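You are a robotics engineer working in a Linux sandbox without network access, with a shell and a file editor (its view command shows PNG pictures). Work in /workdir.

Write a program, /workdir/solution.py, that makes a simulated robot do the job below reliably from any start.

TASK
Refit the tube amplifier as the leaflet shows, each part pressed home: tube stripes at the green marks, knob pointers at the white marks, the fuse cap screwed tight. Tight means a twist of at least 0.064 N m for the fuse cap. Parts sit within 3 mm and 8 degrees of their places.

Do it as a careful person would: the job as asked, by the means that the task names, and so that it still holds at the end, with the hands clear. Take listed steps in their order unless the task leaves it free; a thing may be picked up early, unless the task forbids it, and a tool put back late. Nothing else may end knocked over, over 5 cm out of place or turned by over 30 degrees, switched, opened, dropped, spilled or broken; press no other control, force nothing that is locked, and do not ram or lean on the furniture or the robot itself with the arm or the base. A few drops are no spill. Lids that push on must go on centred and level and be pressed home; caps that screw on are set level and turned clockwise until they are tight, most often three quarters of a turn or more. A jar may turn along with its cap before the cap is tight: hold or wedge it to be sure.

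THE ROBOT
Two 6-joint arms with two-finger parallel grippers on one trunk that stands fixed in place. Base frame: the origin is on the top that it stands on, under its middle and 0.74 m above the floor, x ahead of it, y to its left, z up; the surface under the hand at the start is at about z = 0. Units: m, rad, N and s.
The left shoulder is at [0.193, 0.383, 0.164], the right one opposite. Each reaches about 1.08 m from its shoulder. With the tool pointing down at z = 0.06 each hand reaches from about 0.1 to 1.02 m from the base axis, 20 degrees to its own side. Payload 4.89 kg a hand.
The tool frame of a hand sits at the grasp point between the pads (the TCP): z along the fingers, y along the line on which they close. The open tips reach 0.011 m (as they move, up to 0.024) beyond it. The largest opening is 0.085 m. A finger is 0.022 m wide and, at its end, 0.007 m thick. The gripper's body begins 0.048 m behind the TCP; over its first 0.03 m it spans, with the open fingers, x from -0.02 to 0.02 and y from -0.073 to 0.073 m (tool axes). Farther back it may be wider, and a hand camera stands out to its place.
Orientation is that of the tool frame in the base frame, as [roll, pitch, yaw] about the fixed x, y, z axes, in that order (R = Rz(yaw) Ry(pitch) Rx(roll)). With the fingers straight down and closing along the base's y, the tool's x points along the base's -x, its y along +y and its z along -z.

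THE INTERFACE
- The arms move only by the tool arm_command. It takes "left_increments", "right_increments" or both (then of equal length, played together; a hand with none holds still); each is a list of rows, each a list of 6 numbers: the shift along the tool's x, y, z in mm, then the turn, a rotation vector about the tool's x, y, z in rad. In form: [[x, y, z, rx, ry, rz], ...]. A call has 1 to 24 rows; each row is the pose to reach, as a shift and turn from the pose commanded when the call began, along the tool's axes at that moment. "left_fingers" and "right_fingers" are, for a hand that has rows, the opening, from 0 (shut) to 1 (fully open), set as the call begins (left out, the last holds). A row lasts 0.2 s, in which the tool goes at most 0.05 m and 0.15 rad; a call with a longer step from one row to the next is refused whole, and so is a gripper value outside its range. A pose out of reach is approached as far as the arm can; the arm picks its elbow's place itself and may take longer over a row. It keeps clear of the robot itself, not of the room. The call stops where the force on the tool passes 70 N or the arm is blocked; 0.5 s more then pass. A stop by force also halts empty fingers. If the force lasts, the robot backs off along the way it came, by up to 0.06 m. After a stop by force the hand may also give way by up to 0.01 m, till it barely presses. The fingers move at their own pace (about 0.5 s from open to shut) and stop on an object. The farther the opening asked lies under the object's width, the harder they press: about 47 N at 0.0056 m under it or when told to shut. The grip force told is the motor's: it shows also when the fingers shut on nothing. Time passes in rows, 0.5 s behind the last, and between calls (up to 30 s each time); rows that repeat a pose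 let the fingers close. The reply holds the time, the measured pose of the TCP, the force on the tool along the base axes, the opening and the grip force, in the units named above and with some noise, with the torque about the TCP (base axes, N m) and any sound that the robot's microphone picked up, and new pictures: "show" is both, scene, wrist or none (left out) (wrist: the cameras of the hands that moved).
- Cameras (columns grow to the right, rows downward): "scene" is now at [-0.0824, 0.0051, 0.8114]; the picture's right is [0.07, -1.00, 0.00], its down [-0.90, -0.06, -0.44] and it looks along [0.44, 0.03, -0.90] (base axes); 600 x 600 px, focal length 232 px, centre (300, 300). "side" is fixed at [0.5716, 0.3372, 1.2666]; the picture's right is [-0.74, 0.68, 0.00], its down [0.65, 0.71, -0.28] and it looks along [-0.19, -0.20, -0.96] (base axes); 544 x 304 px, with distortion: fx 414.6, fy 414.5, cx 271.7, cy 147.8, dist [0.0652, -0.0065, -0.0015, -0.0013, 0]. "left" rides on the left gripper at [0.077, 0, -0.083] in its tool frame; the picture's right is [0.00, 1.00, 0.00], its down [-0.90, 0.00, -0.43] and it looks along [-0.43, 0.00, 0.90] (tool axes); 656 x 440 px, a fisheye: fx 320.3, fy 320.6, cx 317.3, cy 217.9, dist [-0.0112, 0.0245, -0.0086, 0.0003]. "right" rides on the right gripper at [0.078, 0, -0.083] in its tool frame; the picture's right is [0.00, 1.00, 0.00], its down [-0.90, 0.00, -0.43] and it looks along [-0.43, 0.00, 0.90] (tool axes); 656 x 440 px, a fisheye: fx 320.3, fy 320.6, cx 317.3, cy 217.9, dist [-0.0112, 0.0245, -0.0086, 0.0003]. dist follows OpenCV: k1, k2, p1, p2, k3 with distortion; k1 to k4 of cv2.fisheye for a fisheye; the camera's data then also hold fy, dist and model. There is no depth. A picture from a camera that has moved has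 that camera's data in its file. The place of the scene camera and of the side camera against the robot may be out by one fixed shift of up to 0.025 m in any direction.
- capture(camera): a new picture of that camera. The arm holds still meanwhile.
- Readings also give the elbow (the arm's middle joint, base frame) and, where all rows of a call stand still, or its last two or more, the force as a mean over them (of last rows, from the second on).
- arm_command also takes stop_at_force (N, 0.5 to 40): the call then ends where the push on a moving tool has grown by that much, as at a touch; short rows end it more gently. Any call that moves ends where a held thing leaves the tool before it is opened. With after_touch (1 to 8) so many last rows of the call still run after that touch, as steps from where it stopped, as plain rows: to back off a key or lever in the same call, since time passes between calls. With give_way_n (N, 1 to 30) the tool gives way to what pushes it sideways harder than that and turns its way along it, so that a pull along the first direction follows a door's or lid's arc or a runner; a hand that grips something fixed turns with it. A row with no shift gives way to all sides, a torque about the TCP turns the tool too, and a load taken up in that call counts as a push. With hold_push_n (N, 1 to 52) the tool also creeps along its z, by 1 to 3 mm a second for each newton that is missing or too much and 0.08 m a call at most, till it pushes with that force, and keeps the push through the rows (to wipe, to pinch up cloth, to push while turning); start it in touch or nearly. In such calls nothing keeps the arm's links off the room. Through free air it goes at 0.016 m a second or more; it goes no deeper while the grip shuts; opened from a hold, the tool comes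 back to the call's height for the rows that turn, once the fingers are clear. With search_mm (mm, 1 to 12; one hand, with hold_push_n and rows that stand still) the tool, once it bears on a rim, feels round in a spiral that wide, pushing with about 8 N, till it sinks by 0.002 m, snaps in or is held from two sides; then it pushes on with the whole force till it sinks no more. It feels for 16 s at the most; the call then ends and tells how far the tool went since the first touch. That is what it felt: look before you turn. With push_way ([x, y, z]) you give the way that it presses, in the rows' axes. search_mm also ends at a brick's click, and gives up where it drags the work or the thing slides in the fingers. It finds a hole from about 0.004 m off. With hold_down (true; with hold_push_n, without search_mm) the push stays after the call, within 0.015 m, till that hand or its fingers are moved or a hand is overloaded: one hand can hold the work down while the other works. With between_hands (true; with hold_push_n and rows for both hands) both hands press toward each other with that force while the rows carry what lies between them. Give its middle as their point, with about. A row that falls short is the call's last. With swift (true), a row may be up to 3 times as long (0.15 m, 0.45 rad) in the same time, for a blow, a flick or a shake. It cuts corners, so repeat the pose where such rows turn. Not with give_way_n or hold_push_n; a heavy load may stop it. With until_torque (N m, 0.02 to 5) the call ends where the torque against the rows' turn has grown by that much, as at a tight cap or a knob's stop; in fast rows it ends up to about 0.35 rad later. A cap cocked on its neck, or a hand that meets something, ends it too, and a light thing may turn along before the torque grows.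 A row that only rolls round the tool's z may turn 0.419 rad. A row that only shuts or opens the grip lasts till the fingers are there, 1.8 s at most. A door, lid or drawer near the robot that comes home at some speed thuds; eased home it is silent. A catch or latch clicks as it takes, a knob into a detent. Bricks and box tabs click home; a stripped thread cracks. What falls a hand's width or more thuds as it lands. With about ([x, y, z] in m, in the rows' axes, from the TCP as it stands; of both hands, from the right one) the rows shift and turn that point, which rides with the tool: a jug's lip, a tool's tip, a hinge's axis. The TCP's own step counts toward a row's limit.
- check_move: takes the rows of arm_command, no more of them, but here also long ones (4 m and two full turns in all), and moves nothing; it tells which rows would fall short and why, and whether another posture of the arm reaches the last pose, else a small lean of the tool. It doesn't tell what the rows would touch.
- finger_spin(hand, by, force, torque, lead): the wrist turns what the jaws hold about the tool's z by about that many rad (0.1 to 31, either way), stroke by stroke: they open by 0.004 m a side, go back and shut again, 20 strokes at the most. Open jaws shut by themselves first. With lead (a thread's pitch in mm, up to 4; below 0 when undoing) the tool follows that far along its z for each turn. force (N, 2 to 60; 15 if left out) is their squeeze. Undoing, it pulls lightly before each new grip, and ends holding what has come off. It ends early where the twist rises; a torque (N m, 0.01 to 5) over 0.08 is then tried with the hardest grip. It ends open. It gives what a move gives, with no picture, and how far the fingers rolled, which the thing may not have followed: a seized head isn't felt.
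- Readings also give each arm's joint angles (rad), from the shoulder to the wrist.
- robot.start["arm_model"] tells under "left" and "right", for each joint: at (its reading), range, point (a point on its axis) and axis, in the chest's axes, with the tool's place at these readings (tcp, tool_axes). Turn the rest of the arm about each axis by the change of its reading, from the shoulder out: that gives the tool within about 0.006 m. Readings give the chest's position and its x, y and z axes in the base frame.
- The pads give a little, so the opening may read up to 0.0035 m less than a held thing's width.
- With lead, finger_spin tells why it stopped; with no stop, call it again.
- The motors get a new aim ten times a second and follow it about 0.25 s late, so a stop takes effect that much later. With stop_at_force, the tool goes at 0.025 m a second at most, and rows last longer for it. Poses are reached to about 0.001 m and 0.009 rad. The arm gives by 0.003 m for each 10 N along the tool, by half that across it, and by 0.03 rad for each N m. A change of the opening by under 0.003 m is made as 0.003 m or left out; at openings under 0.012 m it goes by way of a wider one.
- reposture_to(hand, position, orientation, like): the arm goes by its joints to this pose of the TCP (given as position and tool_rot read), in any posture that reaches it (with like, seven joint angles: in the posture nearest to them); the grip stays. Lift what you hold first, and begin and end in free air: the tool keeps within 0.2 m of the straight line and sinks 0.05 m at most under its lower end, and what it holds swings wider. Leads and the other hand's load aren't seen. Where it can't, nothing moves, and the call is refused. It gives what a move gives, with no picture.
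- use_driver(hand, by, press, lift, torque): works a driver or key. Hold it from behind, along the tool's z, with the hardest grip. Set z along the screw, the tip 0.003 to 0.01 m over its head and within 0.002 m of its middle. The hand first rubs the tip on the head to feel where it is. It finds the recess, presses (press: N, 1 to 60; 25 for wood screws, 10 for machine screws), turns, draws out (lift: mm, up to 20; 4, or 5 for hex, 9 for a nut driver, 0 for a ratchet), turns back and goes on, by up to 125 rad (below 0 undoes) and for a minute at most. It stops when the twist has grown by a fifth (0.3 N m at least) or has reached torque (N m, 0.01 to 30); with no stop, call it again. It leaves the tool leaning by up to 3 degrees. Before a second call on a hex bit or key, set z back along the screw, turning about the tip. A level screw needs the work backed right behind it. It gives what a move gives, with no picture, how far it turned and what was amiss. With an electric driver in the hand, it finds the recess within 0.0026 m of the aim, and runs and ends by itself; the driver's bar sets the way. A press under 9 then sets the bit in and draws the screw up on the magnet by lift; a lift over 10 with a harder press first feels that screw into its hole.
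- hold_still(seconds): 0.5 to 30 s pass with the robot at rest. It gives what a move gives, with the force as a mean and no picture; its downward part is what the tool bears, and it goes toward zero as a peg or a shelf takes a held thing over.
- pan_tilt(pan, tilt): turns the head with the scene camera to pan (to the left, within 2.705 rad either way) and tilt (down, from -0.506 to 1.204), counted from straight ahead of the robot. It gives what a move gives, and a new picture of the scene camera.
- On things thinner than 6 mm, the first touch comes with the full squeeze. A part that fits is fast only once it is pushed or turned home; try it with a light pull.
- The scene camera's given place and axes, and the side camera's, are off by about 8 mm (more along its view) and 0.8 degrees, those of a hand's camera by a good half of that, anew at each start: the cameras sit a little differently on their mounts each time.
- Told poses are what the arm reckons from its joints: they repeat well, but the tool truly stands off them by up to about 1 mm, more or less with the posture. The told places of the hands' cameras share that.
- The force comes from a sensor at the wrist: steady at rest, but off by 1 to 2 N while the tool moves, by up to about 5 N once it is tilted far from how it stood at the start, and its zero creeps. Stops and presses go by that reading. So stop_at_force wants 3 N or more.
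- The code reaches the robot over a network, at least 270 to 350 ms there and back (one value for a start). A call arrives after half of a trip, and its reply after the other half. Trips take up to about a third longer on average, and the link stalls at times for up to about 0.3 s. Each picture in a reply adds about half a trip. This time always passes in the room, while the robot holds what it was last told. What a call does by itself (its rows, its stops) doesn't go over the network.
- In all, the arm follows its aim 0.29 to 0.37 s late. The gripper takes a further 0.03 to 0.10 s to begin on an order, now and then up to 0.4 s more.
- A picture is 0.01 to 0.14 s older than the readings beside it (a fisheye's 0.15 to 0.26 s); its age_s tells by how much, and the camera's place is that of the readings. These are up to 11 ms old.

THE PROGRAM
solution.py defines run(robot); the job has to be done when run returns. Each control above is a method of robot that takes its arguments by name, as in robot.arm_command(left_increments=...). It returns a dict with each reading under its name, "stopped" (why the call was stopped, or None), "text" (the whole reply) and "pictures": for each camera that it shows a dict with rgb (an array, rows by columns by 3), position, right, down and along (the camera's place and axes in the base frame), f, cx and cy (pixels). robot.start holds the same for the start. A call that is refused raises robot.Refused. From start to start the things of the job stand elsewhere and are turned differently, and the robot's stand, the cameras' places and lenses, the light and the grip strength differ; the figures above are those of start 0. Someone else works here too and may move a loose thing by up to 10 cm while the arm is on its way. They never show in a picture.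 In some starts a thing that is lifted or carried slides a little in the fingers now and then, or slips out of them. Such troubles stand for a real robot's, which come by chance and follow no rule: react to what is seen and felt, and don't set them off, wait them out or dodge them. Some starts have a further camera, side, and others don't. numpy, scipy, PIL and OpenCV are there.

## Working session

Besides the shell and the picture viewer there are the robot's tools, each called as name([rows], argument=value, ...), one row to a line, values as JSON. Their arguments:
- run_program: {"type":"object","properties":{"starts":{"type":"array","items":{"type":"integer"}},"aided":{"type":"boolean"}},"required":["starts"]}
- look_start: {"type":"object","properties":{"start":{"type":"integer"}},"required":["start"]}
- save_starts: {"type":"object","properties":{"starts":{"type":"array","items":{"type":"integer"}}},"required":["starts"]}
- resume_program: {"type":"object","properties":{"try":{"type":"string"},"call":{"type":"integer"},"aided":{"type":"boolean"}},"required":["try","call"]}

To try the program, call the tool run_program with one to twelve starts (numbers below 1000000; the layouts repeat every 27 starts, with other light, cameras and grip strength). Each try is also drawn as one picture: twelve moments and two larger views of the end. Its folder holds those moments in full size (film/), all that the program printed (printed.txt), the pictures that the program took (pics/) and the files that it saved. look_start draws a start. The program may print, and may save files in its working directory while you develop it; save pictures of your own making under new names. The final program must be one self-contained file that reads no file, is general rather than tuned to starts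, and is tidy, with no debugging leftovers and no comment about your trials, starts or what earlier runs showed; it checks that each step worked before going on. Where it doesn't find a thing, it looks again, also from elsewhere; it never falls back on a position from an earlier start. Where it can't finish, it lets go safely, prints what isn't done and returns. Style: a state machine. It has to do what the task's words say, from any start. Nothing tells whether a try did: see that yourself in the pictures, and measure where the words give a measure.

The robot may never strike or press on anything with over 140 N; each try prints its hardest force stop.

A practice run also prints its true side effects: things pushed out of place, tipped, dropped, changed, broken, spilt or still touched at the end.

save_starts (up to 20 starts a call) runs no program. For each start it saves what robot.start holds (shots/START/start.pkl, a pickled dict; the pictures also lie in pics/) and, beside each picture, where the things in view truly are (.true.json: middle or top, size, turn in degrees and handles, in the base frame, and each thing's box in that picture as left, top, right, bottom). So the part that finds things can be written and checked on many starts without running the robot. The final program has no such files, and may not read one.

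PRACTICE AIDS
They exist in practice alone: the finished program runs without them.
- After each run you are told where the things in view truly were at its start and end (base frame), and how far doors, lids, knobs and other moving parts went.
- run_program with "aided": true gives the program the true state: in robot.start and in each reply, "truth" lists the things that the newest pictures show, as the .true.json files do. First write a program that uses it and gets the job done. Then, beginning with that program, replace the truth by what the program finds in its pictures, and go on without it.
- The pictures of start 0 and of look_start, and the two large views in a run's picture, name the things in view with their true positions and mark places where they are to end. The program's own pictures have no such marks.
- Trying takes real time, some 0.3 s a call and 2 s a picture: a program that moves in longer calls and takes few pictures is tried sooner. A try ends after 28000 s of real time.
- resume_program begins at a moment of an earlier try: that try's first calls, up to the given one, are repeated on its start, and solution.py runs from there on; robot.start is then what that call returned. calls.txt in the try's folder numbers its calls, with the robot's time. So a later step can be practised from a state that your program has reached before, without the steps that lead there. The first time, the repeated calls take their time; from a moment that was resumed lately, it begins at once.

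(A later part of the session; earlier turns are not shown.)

```bash
cd /workdir; sed -n 3,200p runs/010_start0/printed.txt | cut -c1-520 | grep -v "^taker\|^giver\|^lifted" | head -60
```

```text
CHK {'stopped': None, 'text': "left hand would fall short: row 1 (row 1: the arm would meet the robot's body; short by 0.039 m and 0.0 rad; no clear posture reaches the last pose from here; it does with the tool turned by [-0.192, 0.192, 0.0] rad about the base axes)", 'left hand would fall short': "row 1 (row 1: the arm would meet the robot's body; short by 0.039 m and 0.0 rad; no clear posture reaches the last pose from here; it does with the tool turned by [-0.192, 0.192, 0.0] rad about the base axes)"}
CHK {'stopped': None, 'text': 'every row is in reach', 'every row is in reach': ''}
low [258.8 388.6 113.8] F [-0.6, -0.1, 0.7] T [0.01, -0.09, 0.01] w 0.0851 0.0 yaw 0.5 ["left hand out of reach, approached as far as the arm can: row 3 (row 3: the arm would meet the robot's body; short by 0.008 m and 0.0 rad)"]
gripped [ 504.4 -216.5   27.3] F [0.0, -0.1, 0.4] T [0.02, -0.03, 0.03] w 0.0288 46.5 yaw -10.8 
  step [427.8 108.5 130.2] F [-0.1, -0.1, 1.0] T [0.03, -0.02, 0.01] w 0.0288 47.1 yaw -89.8 
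  step [427.8 108.7 128.9] F [0.0, -0.3, 0.9] T [0.02, -0.01, 0.02] w 0.0288 46.9 yaw -89.8 
  step [427.8 108.7 128.9] F [-0.3, -0.2, 1.1] T [0.03, -0.05, 0.01] w 0.0288 46.3 yaw -89.8 
  step [428.  108.7 127.6] F [-0.2, -0.2, 1.1] T [0.04, -0.03, 0.01] w 0.0288 46.8 yaw -89.8 
  step [428.1 108.6 126.8] F [0.2, 0.1, 1.3] T [-0.01, -0.07, 0.01] w 0.0288 46.9 yaw -89.8 
  step [428.1 108.6 126.4] F [0.0, 0.1, 2.9] T [0.01, -0.03, 0.01] w 0.0288 46.1 yaw -89.8 
  step [428.  108.3 126. ] F [-0.6, 0.2, 5.1] T [0.02, -0.02, 0.01] w 0.0288 46.7 yaw -89.8 
  step [427.9 108.3 125.8] F [-0.3, 0.3, 6.1] T [0.03, -0.04, 0.01] w 0.0288 47.1 yaw -89.8 
  step [428.  108.5 125.4] F [-1.2, 0.7, 8.0] T [0.03, -0.02, 0.01] w 0.0288 47.2 yaw -89.8 
  step [427.8 108.5 125. ] F [0.3, 0.8, 10.1] T [0.05, -0.06, 0.01] w 0.0288 46.7 yaw -89.8 
  step [427.8 108.6 124.7] F [-1.5, 1.1, 10.9] T [0.03, 0.01, 0.01] w 0.0288 47.3 yaw -89.8 
  step [427.6 108.5 124.3] F [-0.5, 1.2, 12.5] T [0.05, -0.07, 0.01] w 0.0288 46.3 yaw -89.8 
  step [428.  108.3 122.5] F [-2.2, 1.0, 12.1] T [0.11, 0.01, -0.02] w 0.0288 46.7 yaw -89.8 
  step [427.8 108.3 122.5] F [-1.0, 1.1, 13.2] T [0.11, -0.05, -0.01] w 0.0288 47.1 yaw -89.8 
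  step [428.  108.3 122.4] F [-3.3, 1.4, 16.2] T [0.11, 0.05, 0.0] w 0.0288 46.7 yaw -89.8 
  step [427.8 108.3 122.1] F [-2.1, 1.9, 18.1] T [0.12, 0.0, 0.01] w 0.0288 46.8 yaw -89.8 
  step [428.  108.3 122.1] F [-3.7, 2.0, 19.0] T [0.11, 0.12, 0.0] w 0.0288 46.8 yaw -89.8 
  step [428.2 108.4 121.9] F [-2.9, 2.2, 20.8] T [0.14, 0.03, 0.0] w 0.0288 47.4 yaw -89.8 
  step [428.4 108.3 121.6] F [-4.8, 2.4, 23.4] T [0.13, 0.16, 0.01] w 0.0288 46.7 yaw -89.8 
  step [428.2 108.3 121.4] F [-3.7, 2.9, 25.7] T [0.14, 0.15, -0.01] w 0.0288 46.7 yaw -89.8 
  step [428.1 108.5 121. ] F [-5.7, 3.1, 28.4] T [0.13, 0.24, 0.01] w 0.0288 46.9 yaw -89.8 
  step [428.  108.5 120.9] F [-4.4, 3.4, 28.6] T [0.16, 0.18, -0.02] w 0.0288 47.0 yaw -89.8 
  step [427.9 108.4 120.8] F [-4.7, 3.5, 30.7] T [0.17, 0.19, -0.01] w 0.0288 46.8 yaw -89.8 
  step [427.9 108.1 117. ] F [-2.9, 3.5, 23.7] T [0.1, 0.08, 0.03] w 0.0288 46.5 yaw -89.8 ['heard: snap']
red gripped [315.9 312.4  72. ] F [-0.8, -0.3, 1.1] T [0.05, -0.11, 0.01] w 0.0268 46.7 yaw -43.1 
try 0 -6 [304.  -38.7 137. ] F [-0.6, 0.2, 1.4] T [-0.05, -0.1, 0.01] w 0.0268 46.8 yaw -0.0 ["stopped in row 7 (left hand): touch's li"]
try 0 2.5 [304.2 -30.5 135.5] F [0.2, -2.1, 1.5] T [-0.23, 0.02, 0.01] w 0.0268 47.0 yaw 0.1 ["stopped in row 8 (left hand): touch's li"]
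search [304.9 -32.5 123. ] F [0.0, -0.5, 1.8] T [-0.02, -0.03, 0.0] w 0.0268 47.4 yaw 0.1 ['the left tool went since the first touch: [0.0006, -0.0021, -0.0127]', 'heard: snap', 'stopped in row 2 (left hand): it sank and bears again, or is held from two sides; the commanded pose is now the measured one']
took 3.9000000000000057
fuse gripped [249.6 321.4  62.6] F [0.4, 0.1, 0.4] T [-0.01, 0.05, 0.0] w 0.0 35.6 yaw 89.8 
try 0 4 [303.5 -90.9 100.1] F [0.0, 0.1, 1.7] T [-0.01, -0.02, 0.0] w 0.0 35.9 yaw 90.3 ["stopped in row 17 (left hand): touch's l"]
try 0 1.5 [304.4 -93.7 100. ] F [0.3, 0.0, 1.3] T [0.01, 0.0, 0.03] w 0.0 35.8 yaw 90.2 ["stopped in row 16 (left hand): touch's l"]
try 0 0 [304.3 -95.3  99.9] F [0.3, 0.5, 1.3] T [-0.07, 0.01, 0.01] w 0.0 35.9 yaw 90.1 ["stopped in row 17 (left hand): touch's l"]
released [304.2 -95.3  99.9] F [-0.2, 0.3, 0.4] T [-0.04, -0.03, 0.02] w 0.022 0.1 yaw 90.1 
fuse top [303.8 -95.4  99.8] F [-0.1, -0.1, 0.9] T [0.03, -0.04, 0.02] w 0.0 37.3 yaw 90.1 ["stopped in row 16 (left hand): touch's l"]
  step [303.7 -95.5  99.9] F [-0.4, 0.2, 3.3] T [0.06, -0.01, 0.01] w 0.0 37.8 yaw 90.1 
  step [303.7 -95.5  99.9] F [-0.6, 1.1, 5.8] T [0.04, 0.01, 0.01] w 0.0 37.5 yaw 90.1 
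  step [303.7 -95.5  99.8] F [-1.0, 1.8, 8.0] T [0.06, 0.04, 0.02] w 0.0 37.2 yaw 90.1 
  step [303.7 -95.5  99.8] F [-1.4, 2.3, 10.4] T [0.1, 0.06, 0.02] w 0.0 37.1 yaw 90.1 
  step [303.7 -95.5  99.8] F [-1.9, 2.8, 12.8] T [0.14, 0.04, 0.02] w 0.0 37.5 yaw 90.1 
  step [303.7 -95.5  99.8] F [-2.5, 3.3, 15.3] T [0.15, 0.03, 0.02] w 0.0 37.6 yaw 90.1 
  step [303.7 -95.5  99.8] F [-3.0, 3.9, 17.9] T [0.18, 0.03, 0.04] w 0.0 37.5 yaw 90.1 
  step [303.7 -95.5  99.8] F [-3.2, 4.5, 20.0] T [0.22, 0.08, 0.04] w 0.0 37.3 yaw 90.1 
cap top [ 0.34189903 -0.28732216  0.07855922]
cap gripped [ 340.8 -287.3   30.3] F [0.4, -0.2, 0.4] T [0.04, 0.04, 0.03] w 0.0203 46.4 yaw 90.1 
cap touch [304.  -94.5 106.1] F [0.4, -0.3, 1.5] T [0.06, 0.05, 0.02] w 0.0203 46.4 yaw 90.1 ["stopped in row 12 (right hand): touch's "]
turned [304.1 -95.2 106.4] F [-0.4, -1.2, 3.2] T [0.1, 0.05, 0.01] w 0.0203 47.3 yaw 30.6 
  regrip [303.5 -94.3 104.8] F [0.0, -0.5, 0.1] T [0.06, -0.01, 0.04] w 0.0 36.2 yaw 90.2 
turned [303.9 -93.7 100.1] F [-0.5, 0.1, 4.4] T [0.07, 0.03, 0.0] w 0.0 36.0 yaw 30.2 
  regrip [303.9 -95.3 100.1] F [0.0, -0.3, 0.9] T [0.07, -0.04, 0.02] w 0.0 0.0 yaw 90.6 ['stops so far: 1, the hardest at 70 N', 'stopped in row 2 (right hand): the force on the tool passed its limit at 70 N (the readings are from after the stop); the commanded pose is now the measured one']
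turned [303.5 -95.3 100.1] F [-2.0, -1.1, 6.7] T [0.04, 0.05, 0.03] w 0.0 0.1 yaw 30.7 ['stops so far: 1, the hardest at 70 N']
  regrip [303.1 -95.  100. ] F [-2.5, -1.9, 7.0] T [0.08, 0.05, -0.01] w 0.0 36.4 yaw 90.3 ['stops so far: 1, the hardest at 70 N']
turned [303.4 -95.3 100. ] F [-1.9, -1.2, 7.0] T [0.06, 0.02, 0.04] w 0.0 35.9 yaw 30.9 ['stops so far: 1, the hardest at 70 N']
  regrip [304.3 -94.4  97.8] F [-1.6, -0.3, 0.2] T [0.06, -0.19, 0.05] w 0.0108 47.2 yaw 89.8 ['stops so far: 1, the hardest at 70 N']
turned [304.3 -94.3  97.7] F [-0.4, 0.0, 1.0] T [0.02, -0.03, 0.06] w 0.0108 46.1 yaw 88.8 ['stops so far: 1, the hardest at 70 N', 'stopped in row 2 (right hand): the torque grew by the amount asked; the commanded pose is now the measured one']
still [304.3 -94.3  97.7] F [-0.2, 0.0, 0.6] T [0.03, -0.16, 0.11] w 0.0108 46.9 yaw 89.3 ['stops so far: 1, the hardest at 70 N']
```

```bash
cd /workdir; ls; ls src dev runs; wc -l src/*.py dev/*.py
```

```text
__pycache__
dev
pics
runs
shots
solution.py
src
start0
v
dev:
amp_views.py
ampfit.pkl
base0.py
cam0.py
e1.py
e2.py
e3.py
exp_base.py
fit_amp.py
jm0.py
kin0.py
lib.py
mk.sh
mont.py
montage.py
sh.py
t1.py
t2.py
t3.py

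runs:
003_start3
004_start0
005_start0
006_start0
007_start1
007_start2
007_start3
007_start4
008_start0
009_start0
010_start0

src:
a_geometry.py
b_camera.py
c_amp.py
  135 src/a_geometry.py
   61 src/b_camera.py
   98 src/c_amp.py
   34 dev/amp_views.py
   27 dev/base0.py
   26 dev/cam0.py
   30 dev/e1.py
   52 dev/e2.py
   74 dev/e3.py
   56 dev/exp_base.py
   47 dev/fit_amp.py
   18 dev/jm0.py
   26 dev/kin0.py
   14 dev/lib.py
    9 dev/mont.py
    9 dev/montage.py
    6 dev/sh.py
    8 dev/t1.py
    8 dev/t2.py
   15 dev/t3.py
  753 total
```

```bash
cd /workdir; cat src/a_geometry.py src/b_camera.py src/c_amp.py
```

```text
"""Refit the tube amplifier in the order of its leaflet.

The hand cameras are calibrated on the amplifier's sockets and survey the table.  A state machine then
takes each part in turn: it looks at it from close by, grips it, passes a lying part to the other hand
so that it hangs upright, measures how it sits in the fingers, presses it home and checks the result.
All lengths are in metres and all angles in radians, in the base frame unless said otherwise.
"""
from dataclasses import dataclass, field

import cv2
import numpy as np
from scipy import ndimage
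from scipy.optimize import least_squares
from scipy.spatial.transform import Rotation

MM = 0.001
X, Y, Z = np.eye(3)
DOWN = np.diag([-1.0, 1.0, -1.0])
HANDS = ("left", "right")


# ---------------------------------------------------------------- geometry

def turn(axis, angle):
    return Rotation.from_rotvec(np.asarray(axis) * angle).as_matrix()


def rotvec(matrix):
    return Rotation.from_matrix(matrix).as_rotvec()


def unit(vector):
    return vector / np.linalg.norm(vector, axis=-1, keepdims=True)


def wrap(angle):
    return (angle + np.pi) % (2 * np.pi) - np.pi


def level(angle):
    """The level unit vector(s) with this heading."""
    return np.stack([np.cos(angle), np.sin(angle), np.zeros_like(angle)], -1)


def heading(vector):
    return np.arctan2(vector[..., 1], vector[..., 0])


def at_height(point, z):
    return np.array([point[0], point[1], z])


def gap(a, b):
    """The distance of two points, seen from above."""
    return np.hypot(a[0] - b[0], a[1] - b[1])


def facing(angle, tilt=0.0):
    """Fingers down and the camera looking toward this heading; a positive tilt makes it look steeper."""
    return turn(Z, angle) @ turn(Y, tilt) @ DOWN


def grid(middle, across, along, half_across, half_along, step):
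    """The points of a plane, one per pixel: columns run across, rows along."""
    a = np.arange(-round(half_across / step), round(half_across / step) + 1) * step
    b = np.arange(-round(half_along / step), round(half_along / step) + 1) * step
    return middle + a[None, :, None] * across + b[:, None, None] * along


def peak(values):
    """The index of the largest value, refined by a parabola along each axis, and that value."""
    index = np.array(np.unravel_index(np.argmax(values), values.shape))
    fine = index.astype(float)
    top = values[tuple(index)]
    for axis, step in enumerate(np.eye(values.ndim, dtype=int)):
        if 0 < index[axis] < values.shape[axis] - 1:
            before, after = values[tuple(index - step)], values[tuple(index + step)]
            fine[axis] += 0.5 * (before - after) / min(before - 2 * top + after, -1e-12)
    return fine, float(top)


# ---------------------------------------------------------------- the arms

SHOULDER = np.array([0.06, -0.42, 0.164])
UPPER_ARM, FOREARM, WRIST_SIDE, WRIST_LINK, WRIST_TO_TCP = 0.425, 0.392, 0.134, 0.1, 0.242
JOINT_RANGE = np.array([[-2.9, 2.9], [-1.6, 1.9], [0.25, 2.82], [-1.1, 4.7], [0.35, 2.79], [-3.02, 3.02]])
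MIRROR = {"right": np.array([1.0, 1.0, 1.0]), "left": np.array([1.0, -1.0, 1.0])}


def other(hand):
    return "left" if hand == "right" else "right"


def forward(hand, joints):
    """For rows of joint angles: the TCPs, the tool axes and the links as (start, end, radius)."""
    q = np.atleast_2d(joints).T[:, :, None]
    out, side = level(q[0, :, 0]), level(q[0, :, 0] + np.pi / 2)
    elbow = SHOULDER + UPPER_ARM * (np.sin(q[1]) * out + np.cos(q[1]) * Z)
    wrist = elbow + FOREARM * (np.sin(q[1] + q[2]) * out + np.cos(q[1] + q[2]) * Z)
    pitch = q[1] + q[2] - q[3]
    link = np.cos(pitch) * out - np.sin(pitch) * Z
    z = np.cos(q[4]) * side - np.sin(q[4]) * (np.cos(pitch) * Z + np.sin(pitch) * out)
    x = -np.cos(q[5]) * link - np.sin(q[5]) * np.cross(z, link)
    bend = wrist + WRIST_SIDE * side
    last = bend + WRIST_LINK * link
    lump = SHOULDER + 0.138 * side
    links = [(lump, elbow + 0.138 * side, 0.058), (elbow + 0.14 * side, elbow, 0.062), (elbow, wrist, 0.046),
             (wrist, bend, 0.046), (bend - 0.015 * link, last, 0.046), (last - 0.015 * z, last + 0.125 * z, 0.044),
             (SHOULDER + 0 * side, lump, 0.068), (SHOULDER + 0 * side, SHOULDER - 0.15 * Z + 0 * side, 0.07)]
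    m = MIRROR[hand]
    axes = np.stack([x, np.cross(z, x), z], -1) * np.outer(m, m)
    return (last + WRIST_TO_TCP * z) * m, axes, [(a * m, b * m, r) for a, b, r in links]


def inverse(hand, position, axes):
    """The joint angles, elbow up, that give this tool pose, or None."""
    m = MIRROR[hand]
    x, _, z = (axes * np.outer(m, m)).T
    last = position * m - WRIST_TO_TCP * z - SHOULDER
    distance = np.hypot(last[0], last[1])
    if distance < WRIST_SIDE + 0.02:
        return None
    pan = heading(last) - np.arcsin(WRIST_SIDE / distance)
    out, side = level(pan), level(pan + np.pi / 2)
    pitch = np.arctan2(-z @ out, -z[2])
    link = np.cos(pitch) * out - np.sin(pitch) * Z
    wrist = last - WRIST_LINK * link
    cosine = ((wrist @ out) ** 2 + wrist[2] ** 2 - UPPER_ARM ** 2 - FOREARM ** 2) / (2 * UPPER_ARM * FOREARM)
    if abs(cosine) > 1:
        return None
    elbow = np.arccos(cosine)
    lift = np.arctan2(wrist @ out, wrist[2]) - np.arctan2(FOREARM * np.sin(elbow), UPPER_ARM + FOREARM * cosine)
    joints = np.array([pan, lift, elbow, lift + elbow - pitch, np.arccos(np.clip(z @ side, -1, 1)),
                       np.arctan2(-x @ np.cross(z, link), -x @ link)])
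    return joints if np.all((joints >= JOINT_RANGE[:, 0]) & (joints <= JOINT_RANGE[:, 1])) else None


# ---------------------------------------------------------------- hand cameras

CAMERA_PLACE = np.array([0.0775, 0.0, -0.083])
CAMERA_AXES = Rotation.from_euler("xyz", [-0.4445, 0.0, np.pi / 2]).as_matrix()


class View:
    """One picture of a hand's fisheye camera, with the pose of the tool that took it."""

    def __init__(self, hand, picture, tcp, mount):
        self.hand = hand
        self.rgb = np.asarray(picture["rgb"], np.float32)
        self.focal = np.array([picture["f"], picture["fy"]])
        self.centre = np.array([picture["cx"], picture["cy"]])
        self.distortion = np.r_[np.asarray(picture["dist"])[::-1], 1.0]
        u, _, vt = np.linalg.svd(np.array([picture["right"], picture["down"], picture["along"]]).T)
        self.tcp, self.tool = np.asarray(tcp, float), u @ vt @ CAMERA_AXES.T
        self.set_mount(mount)

    def set_mount(self, mount):
        """The mount is the camera's true shift and turn from its nominal seat, in the tool's axes."""
        self.place = self.tcp + self.tool @ (CAMERA_PLACE + mount[:3])
        self.axes = self.tool @ Rotation.from_rotvec(mount[3:]).as_matrix() @ CAMERA_AXES

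    def pixel(self, points):
        local = (points - self.place) @ self.axes
        radius = np.hypot(local[..., 0], local[..., 1]) + 1e-12
        angle = np.arctan2(radius, local[..., 2])
        bent = angle * np.polyval(self.distortion, np.minimum(angle, 1.3) ** 2)
        return local[..., :2] * (bent / radius)[..., None] * self.focal + self.centre

    def ray(self, pixels):
        offset = (np.asarray(pixels, float) - self.centre) / self.focal
        bent = angle = np.linalg.norm(offset, axis=-1) + 1e-12
        for _ in range(5):
            angle = bent / np.polyval(self.distortion, angle ** 2)
        local = np.concatenate([offset * (np.sin(angle) / bent)[..., None], np.cos(angle)[..., None]], -1)
        return local @ self.axes.T

    def on_level(self, pixels, z):
        rays = self.ray(pixels)
        return self.place + rays * ((z - self.place[2]) / np.minimum(rays[..., 2], -1e-6))[..., None]

    def shows(self, points):
        pixels = self.pixel(points)
        inside = np.all((pixels > 1) & (pixels < np.array(self.rgb.shape[1::-1]) - 2), -1)
        return inside & (np.linalg.norm((pixels - self.centre) / self.focal, axis=-1) < 1.02)

    def sample(self, image, points):
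        """The values of an image of this view where these points appear."""
        pixels = self.pixel(points).astype(np.float32)
        flat = pixels.reshape(-1, 2)
        padded = np.resize(flat, (-(-len(flat) // 1024), 1024, 2))
        values = cv2.remap(image, padded, None, cv2.INTER_LINEAR, borderMode=cv2.BORDER_REPLICATE)
        return values.reshape(-1, *image.shape[2:])[:len(flat)].reshape(pixels.shape[:-1] + image.shape[2:])

    @property
    def grey(self):
        return self.rgb.mean(2)


# ---------------------------------------------------------------- the amplifier

DECK_Z, SOCKET_Z, CLAMP_Z, SHAFT_Z, HOLDER_Z = 0.057, 0.071, 0.067, 0.073, 0.077
SEATS = {
    "brown tube": [(68, 0)],
    "capacitor": [(74, 58), (74, -58)],
    "black tube": [(0, 116), (0, 48), (0, -48), (0, -116)],
    "red tube": [(-50, 82), (-50, 0), (-50, -82)],
    "shield can": [(-50, 82), (-50, 0), (-50, -82)],
    "fuse": [(-50, -145)],
    "fuse cap": [(-50, -145)],
    "knob": [(-98, 123), (-98, 41), (-98, -41), (-98, -123)],
}
TUBES = ("brown tube", "black tube", "red tube")
SOCKETS = np.array([(x * MM, y * MM, SOCKET_Z) for kind in TUBES for x, y in SEATS[kind]])


@dataclass
class Frame:
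    """Where a thing stands on the table: its origin and its heading."""
    origin: np.ndarray
    angle: float

    def __call__(self, local):
        return self.origin + np.asarray(local, float) @ turn(Z, self.angle).T

    def local(self, points):
        return (points - self.origin) @ turn(Z, self.angle)


def find_amplifier(view):
    """A first guess of the amplifier's frame, from the pattern of its eight white sockets."""
    step = 2 * MM
    points = grid(at_height(view.tcp, SOCKET_Z), X, Y, 0.3, 0.36, step)
    light = np.log(view.sample(view.rgb[..., 1], points) + 8)
    discs = (cv2.GaussianBlur(light, (0, 0), 4) - cv2.GaussianBlur(light, (0, 0), 11)) * view.shows(points)
    discs = np.clip(discs, -0.3, 0.3).astype(np.float32)
    best = (-np.inf, None)
    for angle in np.radians(np.arange(-60, 61, 1.5)):
        shifts = Frame(np.zeros(3), angle)(SOCKETS)[:, :2] / step
        total = sum(cv2.warpAffine(discs, np.array([[1, 0, -u], [0, 1, -v]]), discs.shape[::-1]) for u, v in shifts)
        row, column = np.unravel_index(total.argmax(), total.shape)
        if total[row, column] > best[0]:
            best = (total[row, column], Frame(at_height(points[row, column], 0.0), angle))
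    return best[1]


def find_socket(view, guess, angle, reach):
    """The pixel of a socket's middle, from its ring of eight pin holes, or None."""
    step, half = 0.4 * MM, 12 * MM
    across, along = level(angle), level(angle + np.pi / 2)
    points = grid(guess, across, along, half + reach, half + reach, step)
    if not view.shows(guess + 12 * MM * np.array([X, Y, -X, -Y])).all():
        return None
    patch = grid(np.zeros(3), X, Y, half, half, step)
    holes = 8.75 * MM * level(np.radians(22.5 + 45 * np.arange(8)))
    template = -sum(np.exp(-((patch - hole) ** 2).sum(-1) / (2 * (1.15 * MM) ** 2)) for hole in holes)
    ring = np.abs(np.linalg.norm(patch, axis=-1) - 9 * MM) < 2.5 * MM
    match = cv2.matchTemplate(view.sample(view.grey, points), template.astype(np.float32), cv2.TM_CCOEFF_NORMED,
                              mask=ring.astype(np.float32))
    index, score = peak(np.nan_to_num(match, nan=0.0, posinf=0.0, neginf=0.0))
    offset = (index - (np.array(match.shape) - 1) / 2) * step
    if score < 0.75 or np.abs(offset).max() > reach - step:
        return None
    return view.pixel(guess + offset[1] * across + offset[0] * along)


def calibrate(views, amplifier):
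    """Fit a camera's mount and the amplifier's frame to the sockets in its views.

    Returns the mount, the frame, the number of sightings and their scatter in pixels."""
    def unpack(values):
        for view in views:
            view.set_mount(values[:6])
        return Frame(values[6:9].copy(), values[9])

    def errors(values):
        sockets = unpack(values)(SOCKETS)
        misses = [views[n].pixel(sockets[k]) - pixels for n, (k, pixels) in sightings.items()]
        prior = np.r_[values[:3] / 0.02, values[3:6] / 0.03, values[8] / 0.004]
        return np.r_[np.concatenate(misses).ravel(), prior]

    values = np.r_[np.zeros(6), amplifier.origin, amplifier.angle]
    for reach in (22 * MM, 6 * MM, 2.4 * MM):
        frame, sightings = unpack(values), {}
        for n, view in enumerate(views):
            found = [(k, find_socket(view, socket, frame.angle, reach)) for k, socket in enumerate(frame(SOCKETS))]
            found = [(k, pixel) for k, pixel in found if pixel is not None]
            if found:
                sightings[n] = ([k for k, _ in found], np.array([pixel for _, pixel in found]))
        count = sum(len(k) for k, _ in sightings.values())
        if count < 6:
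            return np.zeros(6), amplifier, count, np.inf
        fit = least_squares(errors, values, loss="soft_l1", f_scale=0.4, x_scale=MM)
        values = fit.x
    return values[:6], unpack(values), count, float(np.sqrt(np.mean(fit.fun[:-7] ** 2)))
```

```bash
cd /workdir; cat dev/exp_base.py dev/mk.sh dev/lib.py dev/sh.py; cat dev/e3.py
```

```text
import pickle
VIEWS=[((0.36,-0.01,0.26),0,0.2),((0.36,0.10,0.29),90,0.15),((0.45,-0.03,0.33),170,0.1),((0.35,-0.15,0.30),90,0.15),((0.26,-0.14,0.30),0,0.15)]
class B:
    def __init__(s,robot):
        s.r=robot; s.last=robot.start; s.mount={h:np.zeros(6) for h in HANDS}; s.amp={}; s.shots=[]
    def pose(s,h):
        return np.array(s.last[h+'_position']), Rotation.from_euler('xyz',s.last[h+'_tool_rot']).as_matrix()
    def play(s,h,poses,fingers=None,**kw):
        while poses:
            p0,R0=s.pose(h)
            rows=[list(R0.T@(a-p0)*1000)+list(rotvec(R0.T@Bm)) for a,Bm in poses[:24]]; poses=poses[24:]
            a={h+'_increments':rows}
            if fingers is not None: a[h+'_fingers']=float(np.clip(fingers/0.085,0,1))
            s.last=s.r.arm_command(**a,**({} if poses else kw))
            if s.last['stopped']: break
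        return s.last
    def line(s,h,p,R=None,step=0.045,settle=1,**kw):
        p0,R0=s.pose(h); p=np.array(p,float); R=R0 if R is None else R; w=rotvec(R0.T@R)
        n=int(max(1,np.ceil(np.linalg.norm(p-p0)/step),np.ceil(np.linalg.norm(w)/0.135)))
        return s.play(h,[(p0+(p-p0)*k/n,R0@Rotation.from_rotvec(w*k/n).as_matrix()) for k in range(1,n+1)]+[(p,R)]*settle,**kw)
    def go(s,h,p,R,**kw):
        p=np.array(p,float); q1=inverse(h,p,R)
        if q1 is None: print('no ik',h,p); return
        q0=np.delete(s.last[h+'_joint angles'],2); n=2
        while True:
            P,RR,_=forward(h,np.linspace(q0,q1,n+1))
            if np.linalg.norm(np.diff(P,axis=0),axis=1).max()<0.045 and (Rotation.from_matrix(RR[:-1]).inv()*Rotation.from_matrix(RR[1:])).magnitude().max()<0.135: break
            n+=1
        s.play(h,list(zip(P[1:-1],RR[1:-1]))+[(p,R)]*3,**kw)
        e=np.linalg.norm(s.pose(h)[0]-p)
        if e>0.003: print('short',h,p,e,s.last['text'][:300])
        return s.last
    def grip(s,h,w,n=2,**kw): return s.play(h,[s.pose(h)]*n,fingers=w,**kw)
    def look(s,h,tag=''):
        s.play(h,[s.pose(h)],show='wrist'); pic=s.last['pictures'][h]
        s.shots.append((tag,h,pic,{k:v for k,v in s.last.items() if k not in('pictures',)},s.mount[h].copy()))
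        return View(h,pic,s.last[h+'_position'],s.mount[h])
    def say(s,h,tag=''):
        l=s.last; ex=[x for x in l['text'].split('\n') if not x.startswith(('clock','left_','right_','chest','head','left joints','right joints'))]
        print(tag,np.round(np.array(l[h+'_position'])*1000,1),'F',l[h+'_ft_force'],'T',l[h+'_wrist_torque'],'w',l[h+'_grip_width'],l[h+'_grasp_force'],'yaw',round(np.degrees(wrap(l[h+'_tool_rot'][2]-np.pi)),1),[x[:200].replace('the force on the tool changed by as much as was asked; the commanded pose now lies on the row',"touch")[:(40 if 'was asked' in x else 300)] for x in ex] if ex else '')
    def park(s,h): s.go(h,np.array([0.35,-0.55,0.40])*MIRROR[h],DOWN)
    def setup(s):
        for h in HANDS: s.line(h,at_height(s.pose(h)[0],0.38),DOWN)
        s.park('left')
        for h in ('right','left'):
            V=[]
            for p,yaw,tilt in VIEWS:
                s.go(h,np.array(p)*MIRROR[h],facing(np.radians(yaw)*MIRROR[h][1],tilt),show='wrist')
                V.append(View(h,s.last['pictures'][h],s.last[h+'_position'],np.zeros(6)))
            s.mount[h],s.amp[h],n,rms=calibrate(V,find_amplifier(V[0])); print(h,s.amp[h],n,rms,list(np.round(s.mount[h],5)))
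            s.park(h)
    def true(s,name,near):
        T=[t for t in s.last.get('truth',s.r.start['truth']) if name in t['name']]
        return min(T,key=lambda t:gap(t['centre'],near))
    def save(s): pickle.dump(s.shots,open('shots.pkl','wb'))
#!/bin/bash
# experiment build: sources + exp base + given file
cd /workdir; cat src/[a-c]_*.py dev/exp_base.py $1 > solution.py
import glob,pickle,json,os,sys,time
sys.path.insert(0,'/workdir/dev')
from montage import montage
for _f in sorted(glob.glob('/workdir/src/*.py')): exec(compile(open(_f).read(),_f,'exec'))
def truth(s):
    T={}
    for f in glob.glob(f'/workdir/shots/{s%27}/pics/*.true.json'):
        for t in json.load(open(f))['things']: T[(t['name'],tuple(t['centre']))]=t
    return list(T.values())
def show(ims,cols,out='/workdir/v/a.png',labels=None,scale=1):
    ims=[np.clip(i,0,255).astype(np.uint8) for i in ims]
    ims=[np.dstack([i]*3) if i.ndim==2 else i[:,:,::-1] for i in ims]
    if scale!=1: ims=[cv2.resize(i,None,fx=scale,fy=scale,interpolation=cv2.INTER_AREA if scale<1 else cv2.INTER_CUBIC) for i in ims]
    montage(ims,cols,out,labels)
from lib import *
# sh.py run cols scale tags...
S=pickle.load(open(glob.glob(f'/workdir/runs/{sys.argv[1]}*/shots.pkl')[0],'rb'))
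tags=sys.argv[4:]
sel=[s for s in S if not tags or s[0] in tags]
show([s[2]['rgb'] for s in sel],int(sys.argv[2]),labels=[s[0] for s in sel],scale=float(sys.argv[3]))
def take_lying(b,h,c,top,off,w,zc,flip=False):
    # c centre, top heading of the top end, grip 'off' along top from centre; top at tool -x unless flip
    R=facing(top+(np.pi if flip else 0)); p=np.array([c[0],c[1],0])+off*level(top)
    b.go(h,p+[0,0,0.2],R,fingers=w+0.016); b.line(h,p+[0,0,0.06]); b.look(h,'above'); b.line(h,p+[0,0,max(0.027,zc+0.008)],step=0.01); b.grip(h,0.0,4); b.say(h,'gripped'); b.look(h,'lying')
    dz=b.pose(h)[0][2]-zc
    b.line(h,p+[0,0,0.3]); b.say(h,'lifted'); return dz
def handover(b,h,dz,ahead,w,flip=False,roll=np.pi/2):
    # ahead: the taker's TCP along the axis from the picker's TCP
    g=other(h); sg=MIRROR[g][1]  # +1 if the picker is left
    H=np.array([0.33,0,0.27]); s=np.sqrt(0.5)
    zP=np.array([0,-sg*s,-s]); a=np.array([0,-sg*s,s]); xP=a if flip else -a
    RP=np.c_[xP,np.cross(zP,xP),zP]
    b.go(h,H-dz*zP,RP); 
    zT=-a; RT=np.c_[zP,np.cross(zT,zP),zT]@turn(Z,roll*sg)
    b.go(g,H+(ahead+0.06)*a,RT,fingers=w+0.016); b.look(g,'before take'); b.line(g,H+ahead*a,RT,step=0.015); b.look(g,'around'); b.look(h,'giver')
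    b.grip(g,0.0,4); b.say(g,'taker'); b.say(h,'giver'); b.grip(h,0.06,3); b.say(g,'taker alone'); b.line(h,H-(dz+0.06)*zP); b.look(h,'giver back'); b.look(g,'taken')
    b.park(h); return g
def trial(b,h,s,R,z0,z1,offs,force=30):
    for dx,dy in offs:
        p=s+[dx*MM,dy*MM,0]; b.line(h,at_height(p,z0),R,settle=2)
        b.line(h,at_height(p,z1),R,step=0.002,stop_at_force=5); b.say(h,f'try {dx} {dy}')
        b.look(h,'touch')
        if (dx,dy)!=offs[-1]: b.line(h,at_height(b.pose(h)[0],z0))
    t=b.last['clock']; b.play(h,[b.pose(h)]*2,hold_push_n=force,search_mm=4); b.say(h,'search'); print('took',b.last['clock']-t); b.look(h,'in')

def steps(b,h,s,R,z0,n,fmax=40,dz=0.001):
    b.line(h,at_height(s,z0),R,settle=2); b.line(h,at_height(s,z0),R,settle=1)
    for k in range(n):
        b.last=b.r.arm_command(**{h+'_increments':[[0,0,dz*1000,0,0,0]]*2}); b.say(h,'  step')
        if b.last[h+'_ft_force'][2]>fmax: break
def chk(b,h,p,R):
    p0,R0=b.pose(h); r=b.r.check_move(**{h+'_increments':[list(R0.T@(np.array(p)-p0)*1000)+list(rotvec(R0.T@R))]}); print('CHK',{k:v for k,v in r.items() if k not in('truth','pictures')})
def run(robot):
    b=B(robot); b.setup()
    h='left'; b.go(h,(0.259,0.388,0.2),facing(0)); chk(b,h,(0.259,0.388,0.072),facing(0)); chk(b,h,(0.259,0.388,0.15),facing(0)); b.line(h,(0.259,0.388,0.105)); b.say(h,'low'); b.line(h,(0.259,0.388,0.25)); b.park(h)
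    dz=take_lying(b,'right',(0.514,-0.219),np.radians(-11),-0.010,0.029,0.0145)
    h=handover(b,'right',dz,0.040+0.001,0.029); amp=b.amp[h]
    s=amp([0.074,0.058,0]); R=facing(-np.pi/2); b.go(h,s+[0,0,0.25],R); b.look(h,'held')
    steps(b,h,s,R,0.131,24); b.look(h,'in'); b.grip(h,0.045,3); b.line(h,s+[0,0,0.3]); b.look(h,'after')
    # red tube from the rack
    h='left'; amp=b.amp[h]; R=facing(np.radians(-43)); c=np.array([0.316,0.313,0])
    b.go(h,c+[0,0,0.2],R,fingers=0.045); b.line(h,c+[0,0,0.072],step=0.02); b.grip(h,0.0,4); b.say(h,'red gripped'); b.line(h,c+[0,0,0.26]); b.look(h,'held')
    s=amp([-0.05,-0.082,0]); R=facing(amp.angle); b.go(h,s+[0,0,0.26],R)
    trial(b,h,s,R,0.145,0.12,[(0,-6),(0,2.5)]); b.grip(h,0.045,3); b.line(h,s+[0,0,0.3]); b.look(h,'after')
    # fuse
    R=facing(np.pi/2); c=np.array([0.25,0.322,0])
    b.go(h,c+[0,0,0.25],R,fingers=0.022); b.line(h,c+[0,0,0.09]); b.look(h,'fuse above'); b.line(h,c+[0,0,0.049],step=0.02); b.grip(h,0.0,4); b.say(h,'fuse gripped'); b.line(h,c+[0,0,0.26]); b.look(h,'held')
    s=amp([-0.05,-0.145,0]); R=facing(np.pi/2); b.go(h,s+[0,0,0.26],R)
    for dx,dy in [(0,4),(0,1.5),(0,0)]:
        p=s+[dx*MM,dy*MM,0]; b.line(h,at_height(p,0.127),R,settle=2); b.line(h,at_height(p,0.095),R,step=0.002,stop_at_force=5); b.say(h,f'try {dx} {dy}'); b.look(h,'touch')
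        if dy: b.line(h,at_height(b.pose(h)[0],0.127))
    b.grip(h,0.022,3); b.say(h,'released'); b.line(h,s+[0,0,0.125]); b.look(h,'after'); b.grip(h,0.0,3); b.line(h,at_height(s,0.085),R,step=0.002,stop_at_force=5); b.say(h,'fuse top'); steps(b,h,s,R,b.pose(h)[0][2],8,20)
    b.line(h,s+[0,0,0.3]); b.park(h)
    # fuse cap
    h='right'; amp=b.amp[h]; b.go(h,(0.38,-0.29,0.12),facing(0)); v=b.look(h,'cap'); red=v.rgb[...,0]-1.5*v.rgb[...,1]; m=red>0.6*red.max(); uv=np.argwhere(m).mean(0)[::-1]
    b.go(h,(0.34,-0.25,0.12),facing(1.57)); v2=b.look(h,'cap'); red=v2.rgb[...,0]-1.5*v2.rgb[...,1]; m=(red>0.6*red.max()); uv2=np.argwhere(m).mean(0)[::-1]
    A=np.zeros((3,3));y=np.zeros(3)
    for c,u in ((v,uv),(v2,uv2)):
        d=c.ray(u);M=np.eye(3)-np.outer(d,d);A+=M;y+=M@c.place
    c=np.linalg.solve(A,y); print('cap top',c); R=facing(np.pi/2)
    b.go(h,at_height(c,0.1),R,fingers=0.036); b.line(h,at_height(c,0.03),step=0.02,settle=2); b.grip(h,0.0,4); b.say(h,'cap gripped'); b.line(h,at_height(c,0.26)); b.look(h,'held')
    s=amp([-0.05,-0.145,0]); R=facing(np.pi/2); b.go(h,s+[0,0,0.26],R); b.line(h,at_height(s,0.125),R,settle=2); b.line(h,at_height(s,0.125),R); b.line(h,at_height(s,0.09),R,step=0.002,stop_at_force=5); b.say(h,'cap touch'); b.look(h,'touch')
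    for k in range(8):
        b.last=robot.arm_command(right_increments=[[0,0,0,0,0,0.13*j] for j in range(1,9)],hold_push_n=5,until_torque=0.15); b.say(h,'turned')
        if 'torque' in (b.last['stopped'] or ''): break
        b.grip(h,0.03,3); b.line(h,at_height(s,b.pose(h)[0][2]),R); b.grip(h,0.0,4); b.say(h,'  regrip')
    b.last=robot.hold_still(seconds=1); b.say(h,'still'); b.grip(h,0.03,3); b.line(h,s+[0,0,0.13]); b.look(h,'after'); b.line(h,s+[0,0,0.3]); b.park(h)
    # brown tube
    dz=take_lying(b,'left',(0.563,0.341),np.radians(-44),-0.033,0.034,0.018)
    h=handover(b,'left',dz,0.033+0.059-0.003,0.034); amp=b.amp[h]
    b.go(h,(0.45,-0.35,0.3),facing(0)); b.look(h,'held'); b.grip(h,0.06,4); b.say(h,'dropped'); b.look(h,'after')
    # is the amplifier fixed?
    s=amp([-0.06,-0.19,0.062]); b.go(h,s+[0,0,0.1],facing(0),fingers=0); b.line(h,s); b.line(h,s+[0,0.035,0],step=0.002,stop_at_force=40); b.say(h,'push'); b.line(h,s); b.line(h,s+[0,0,0.2]); b.go(h,(0.36,-0.01,0.26),facing(0,0.2)); v=b.look(h,'amp'); print([None if (u:=find_socket(v,q,0,0.02)) is None else np.round((v.on_level(u,q[2])-q)*1000,1) for q in amp(SOCKETS)])
    b.save()
```

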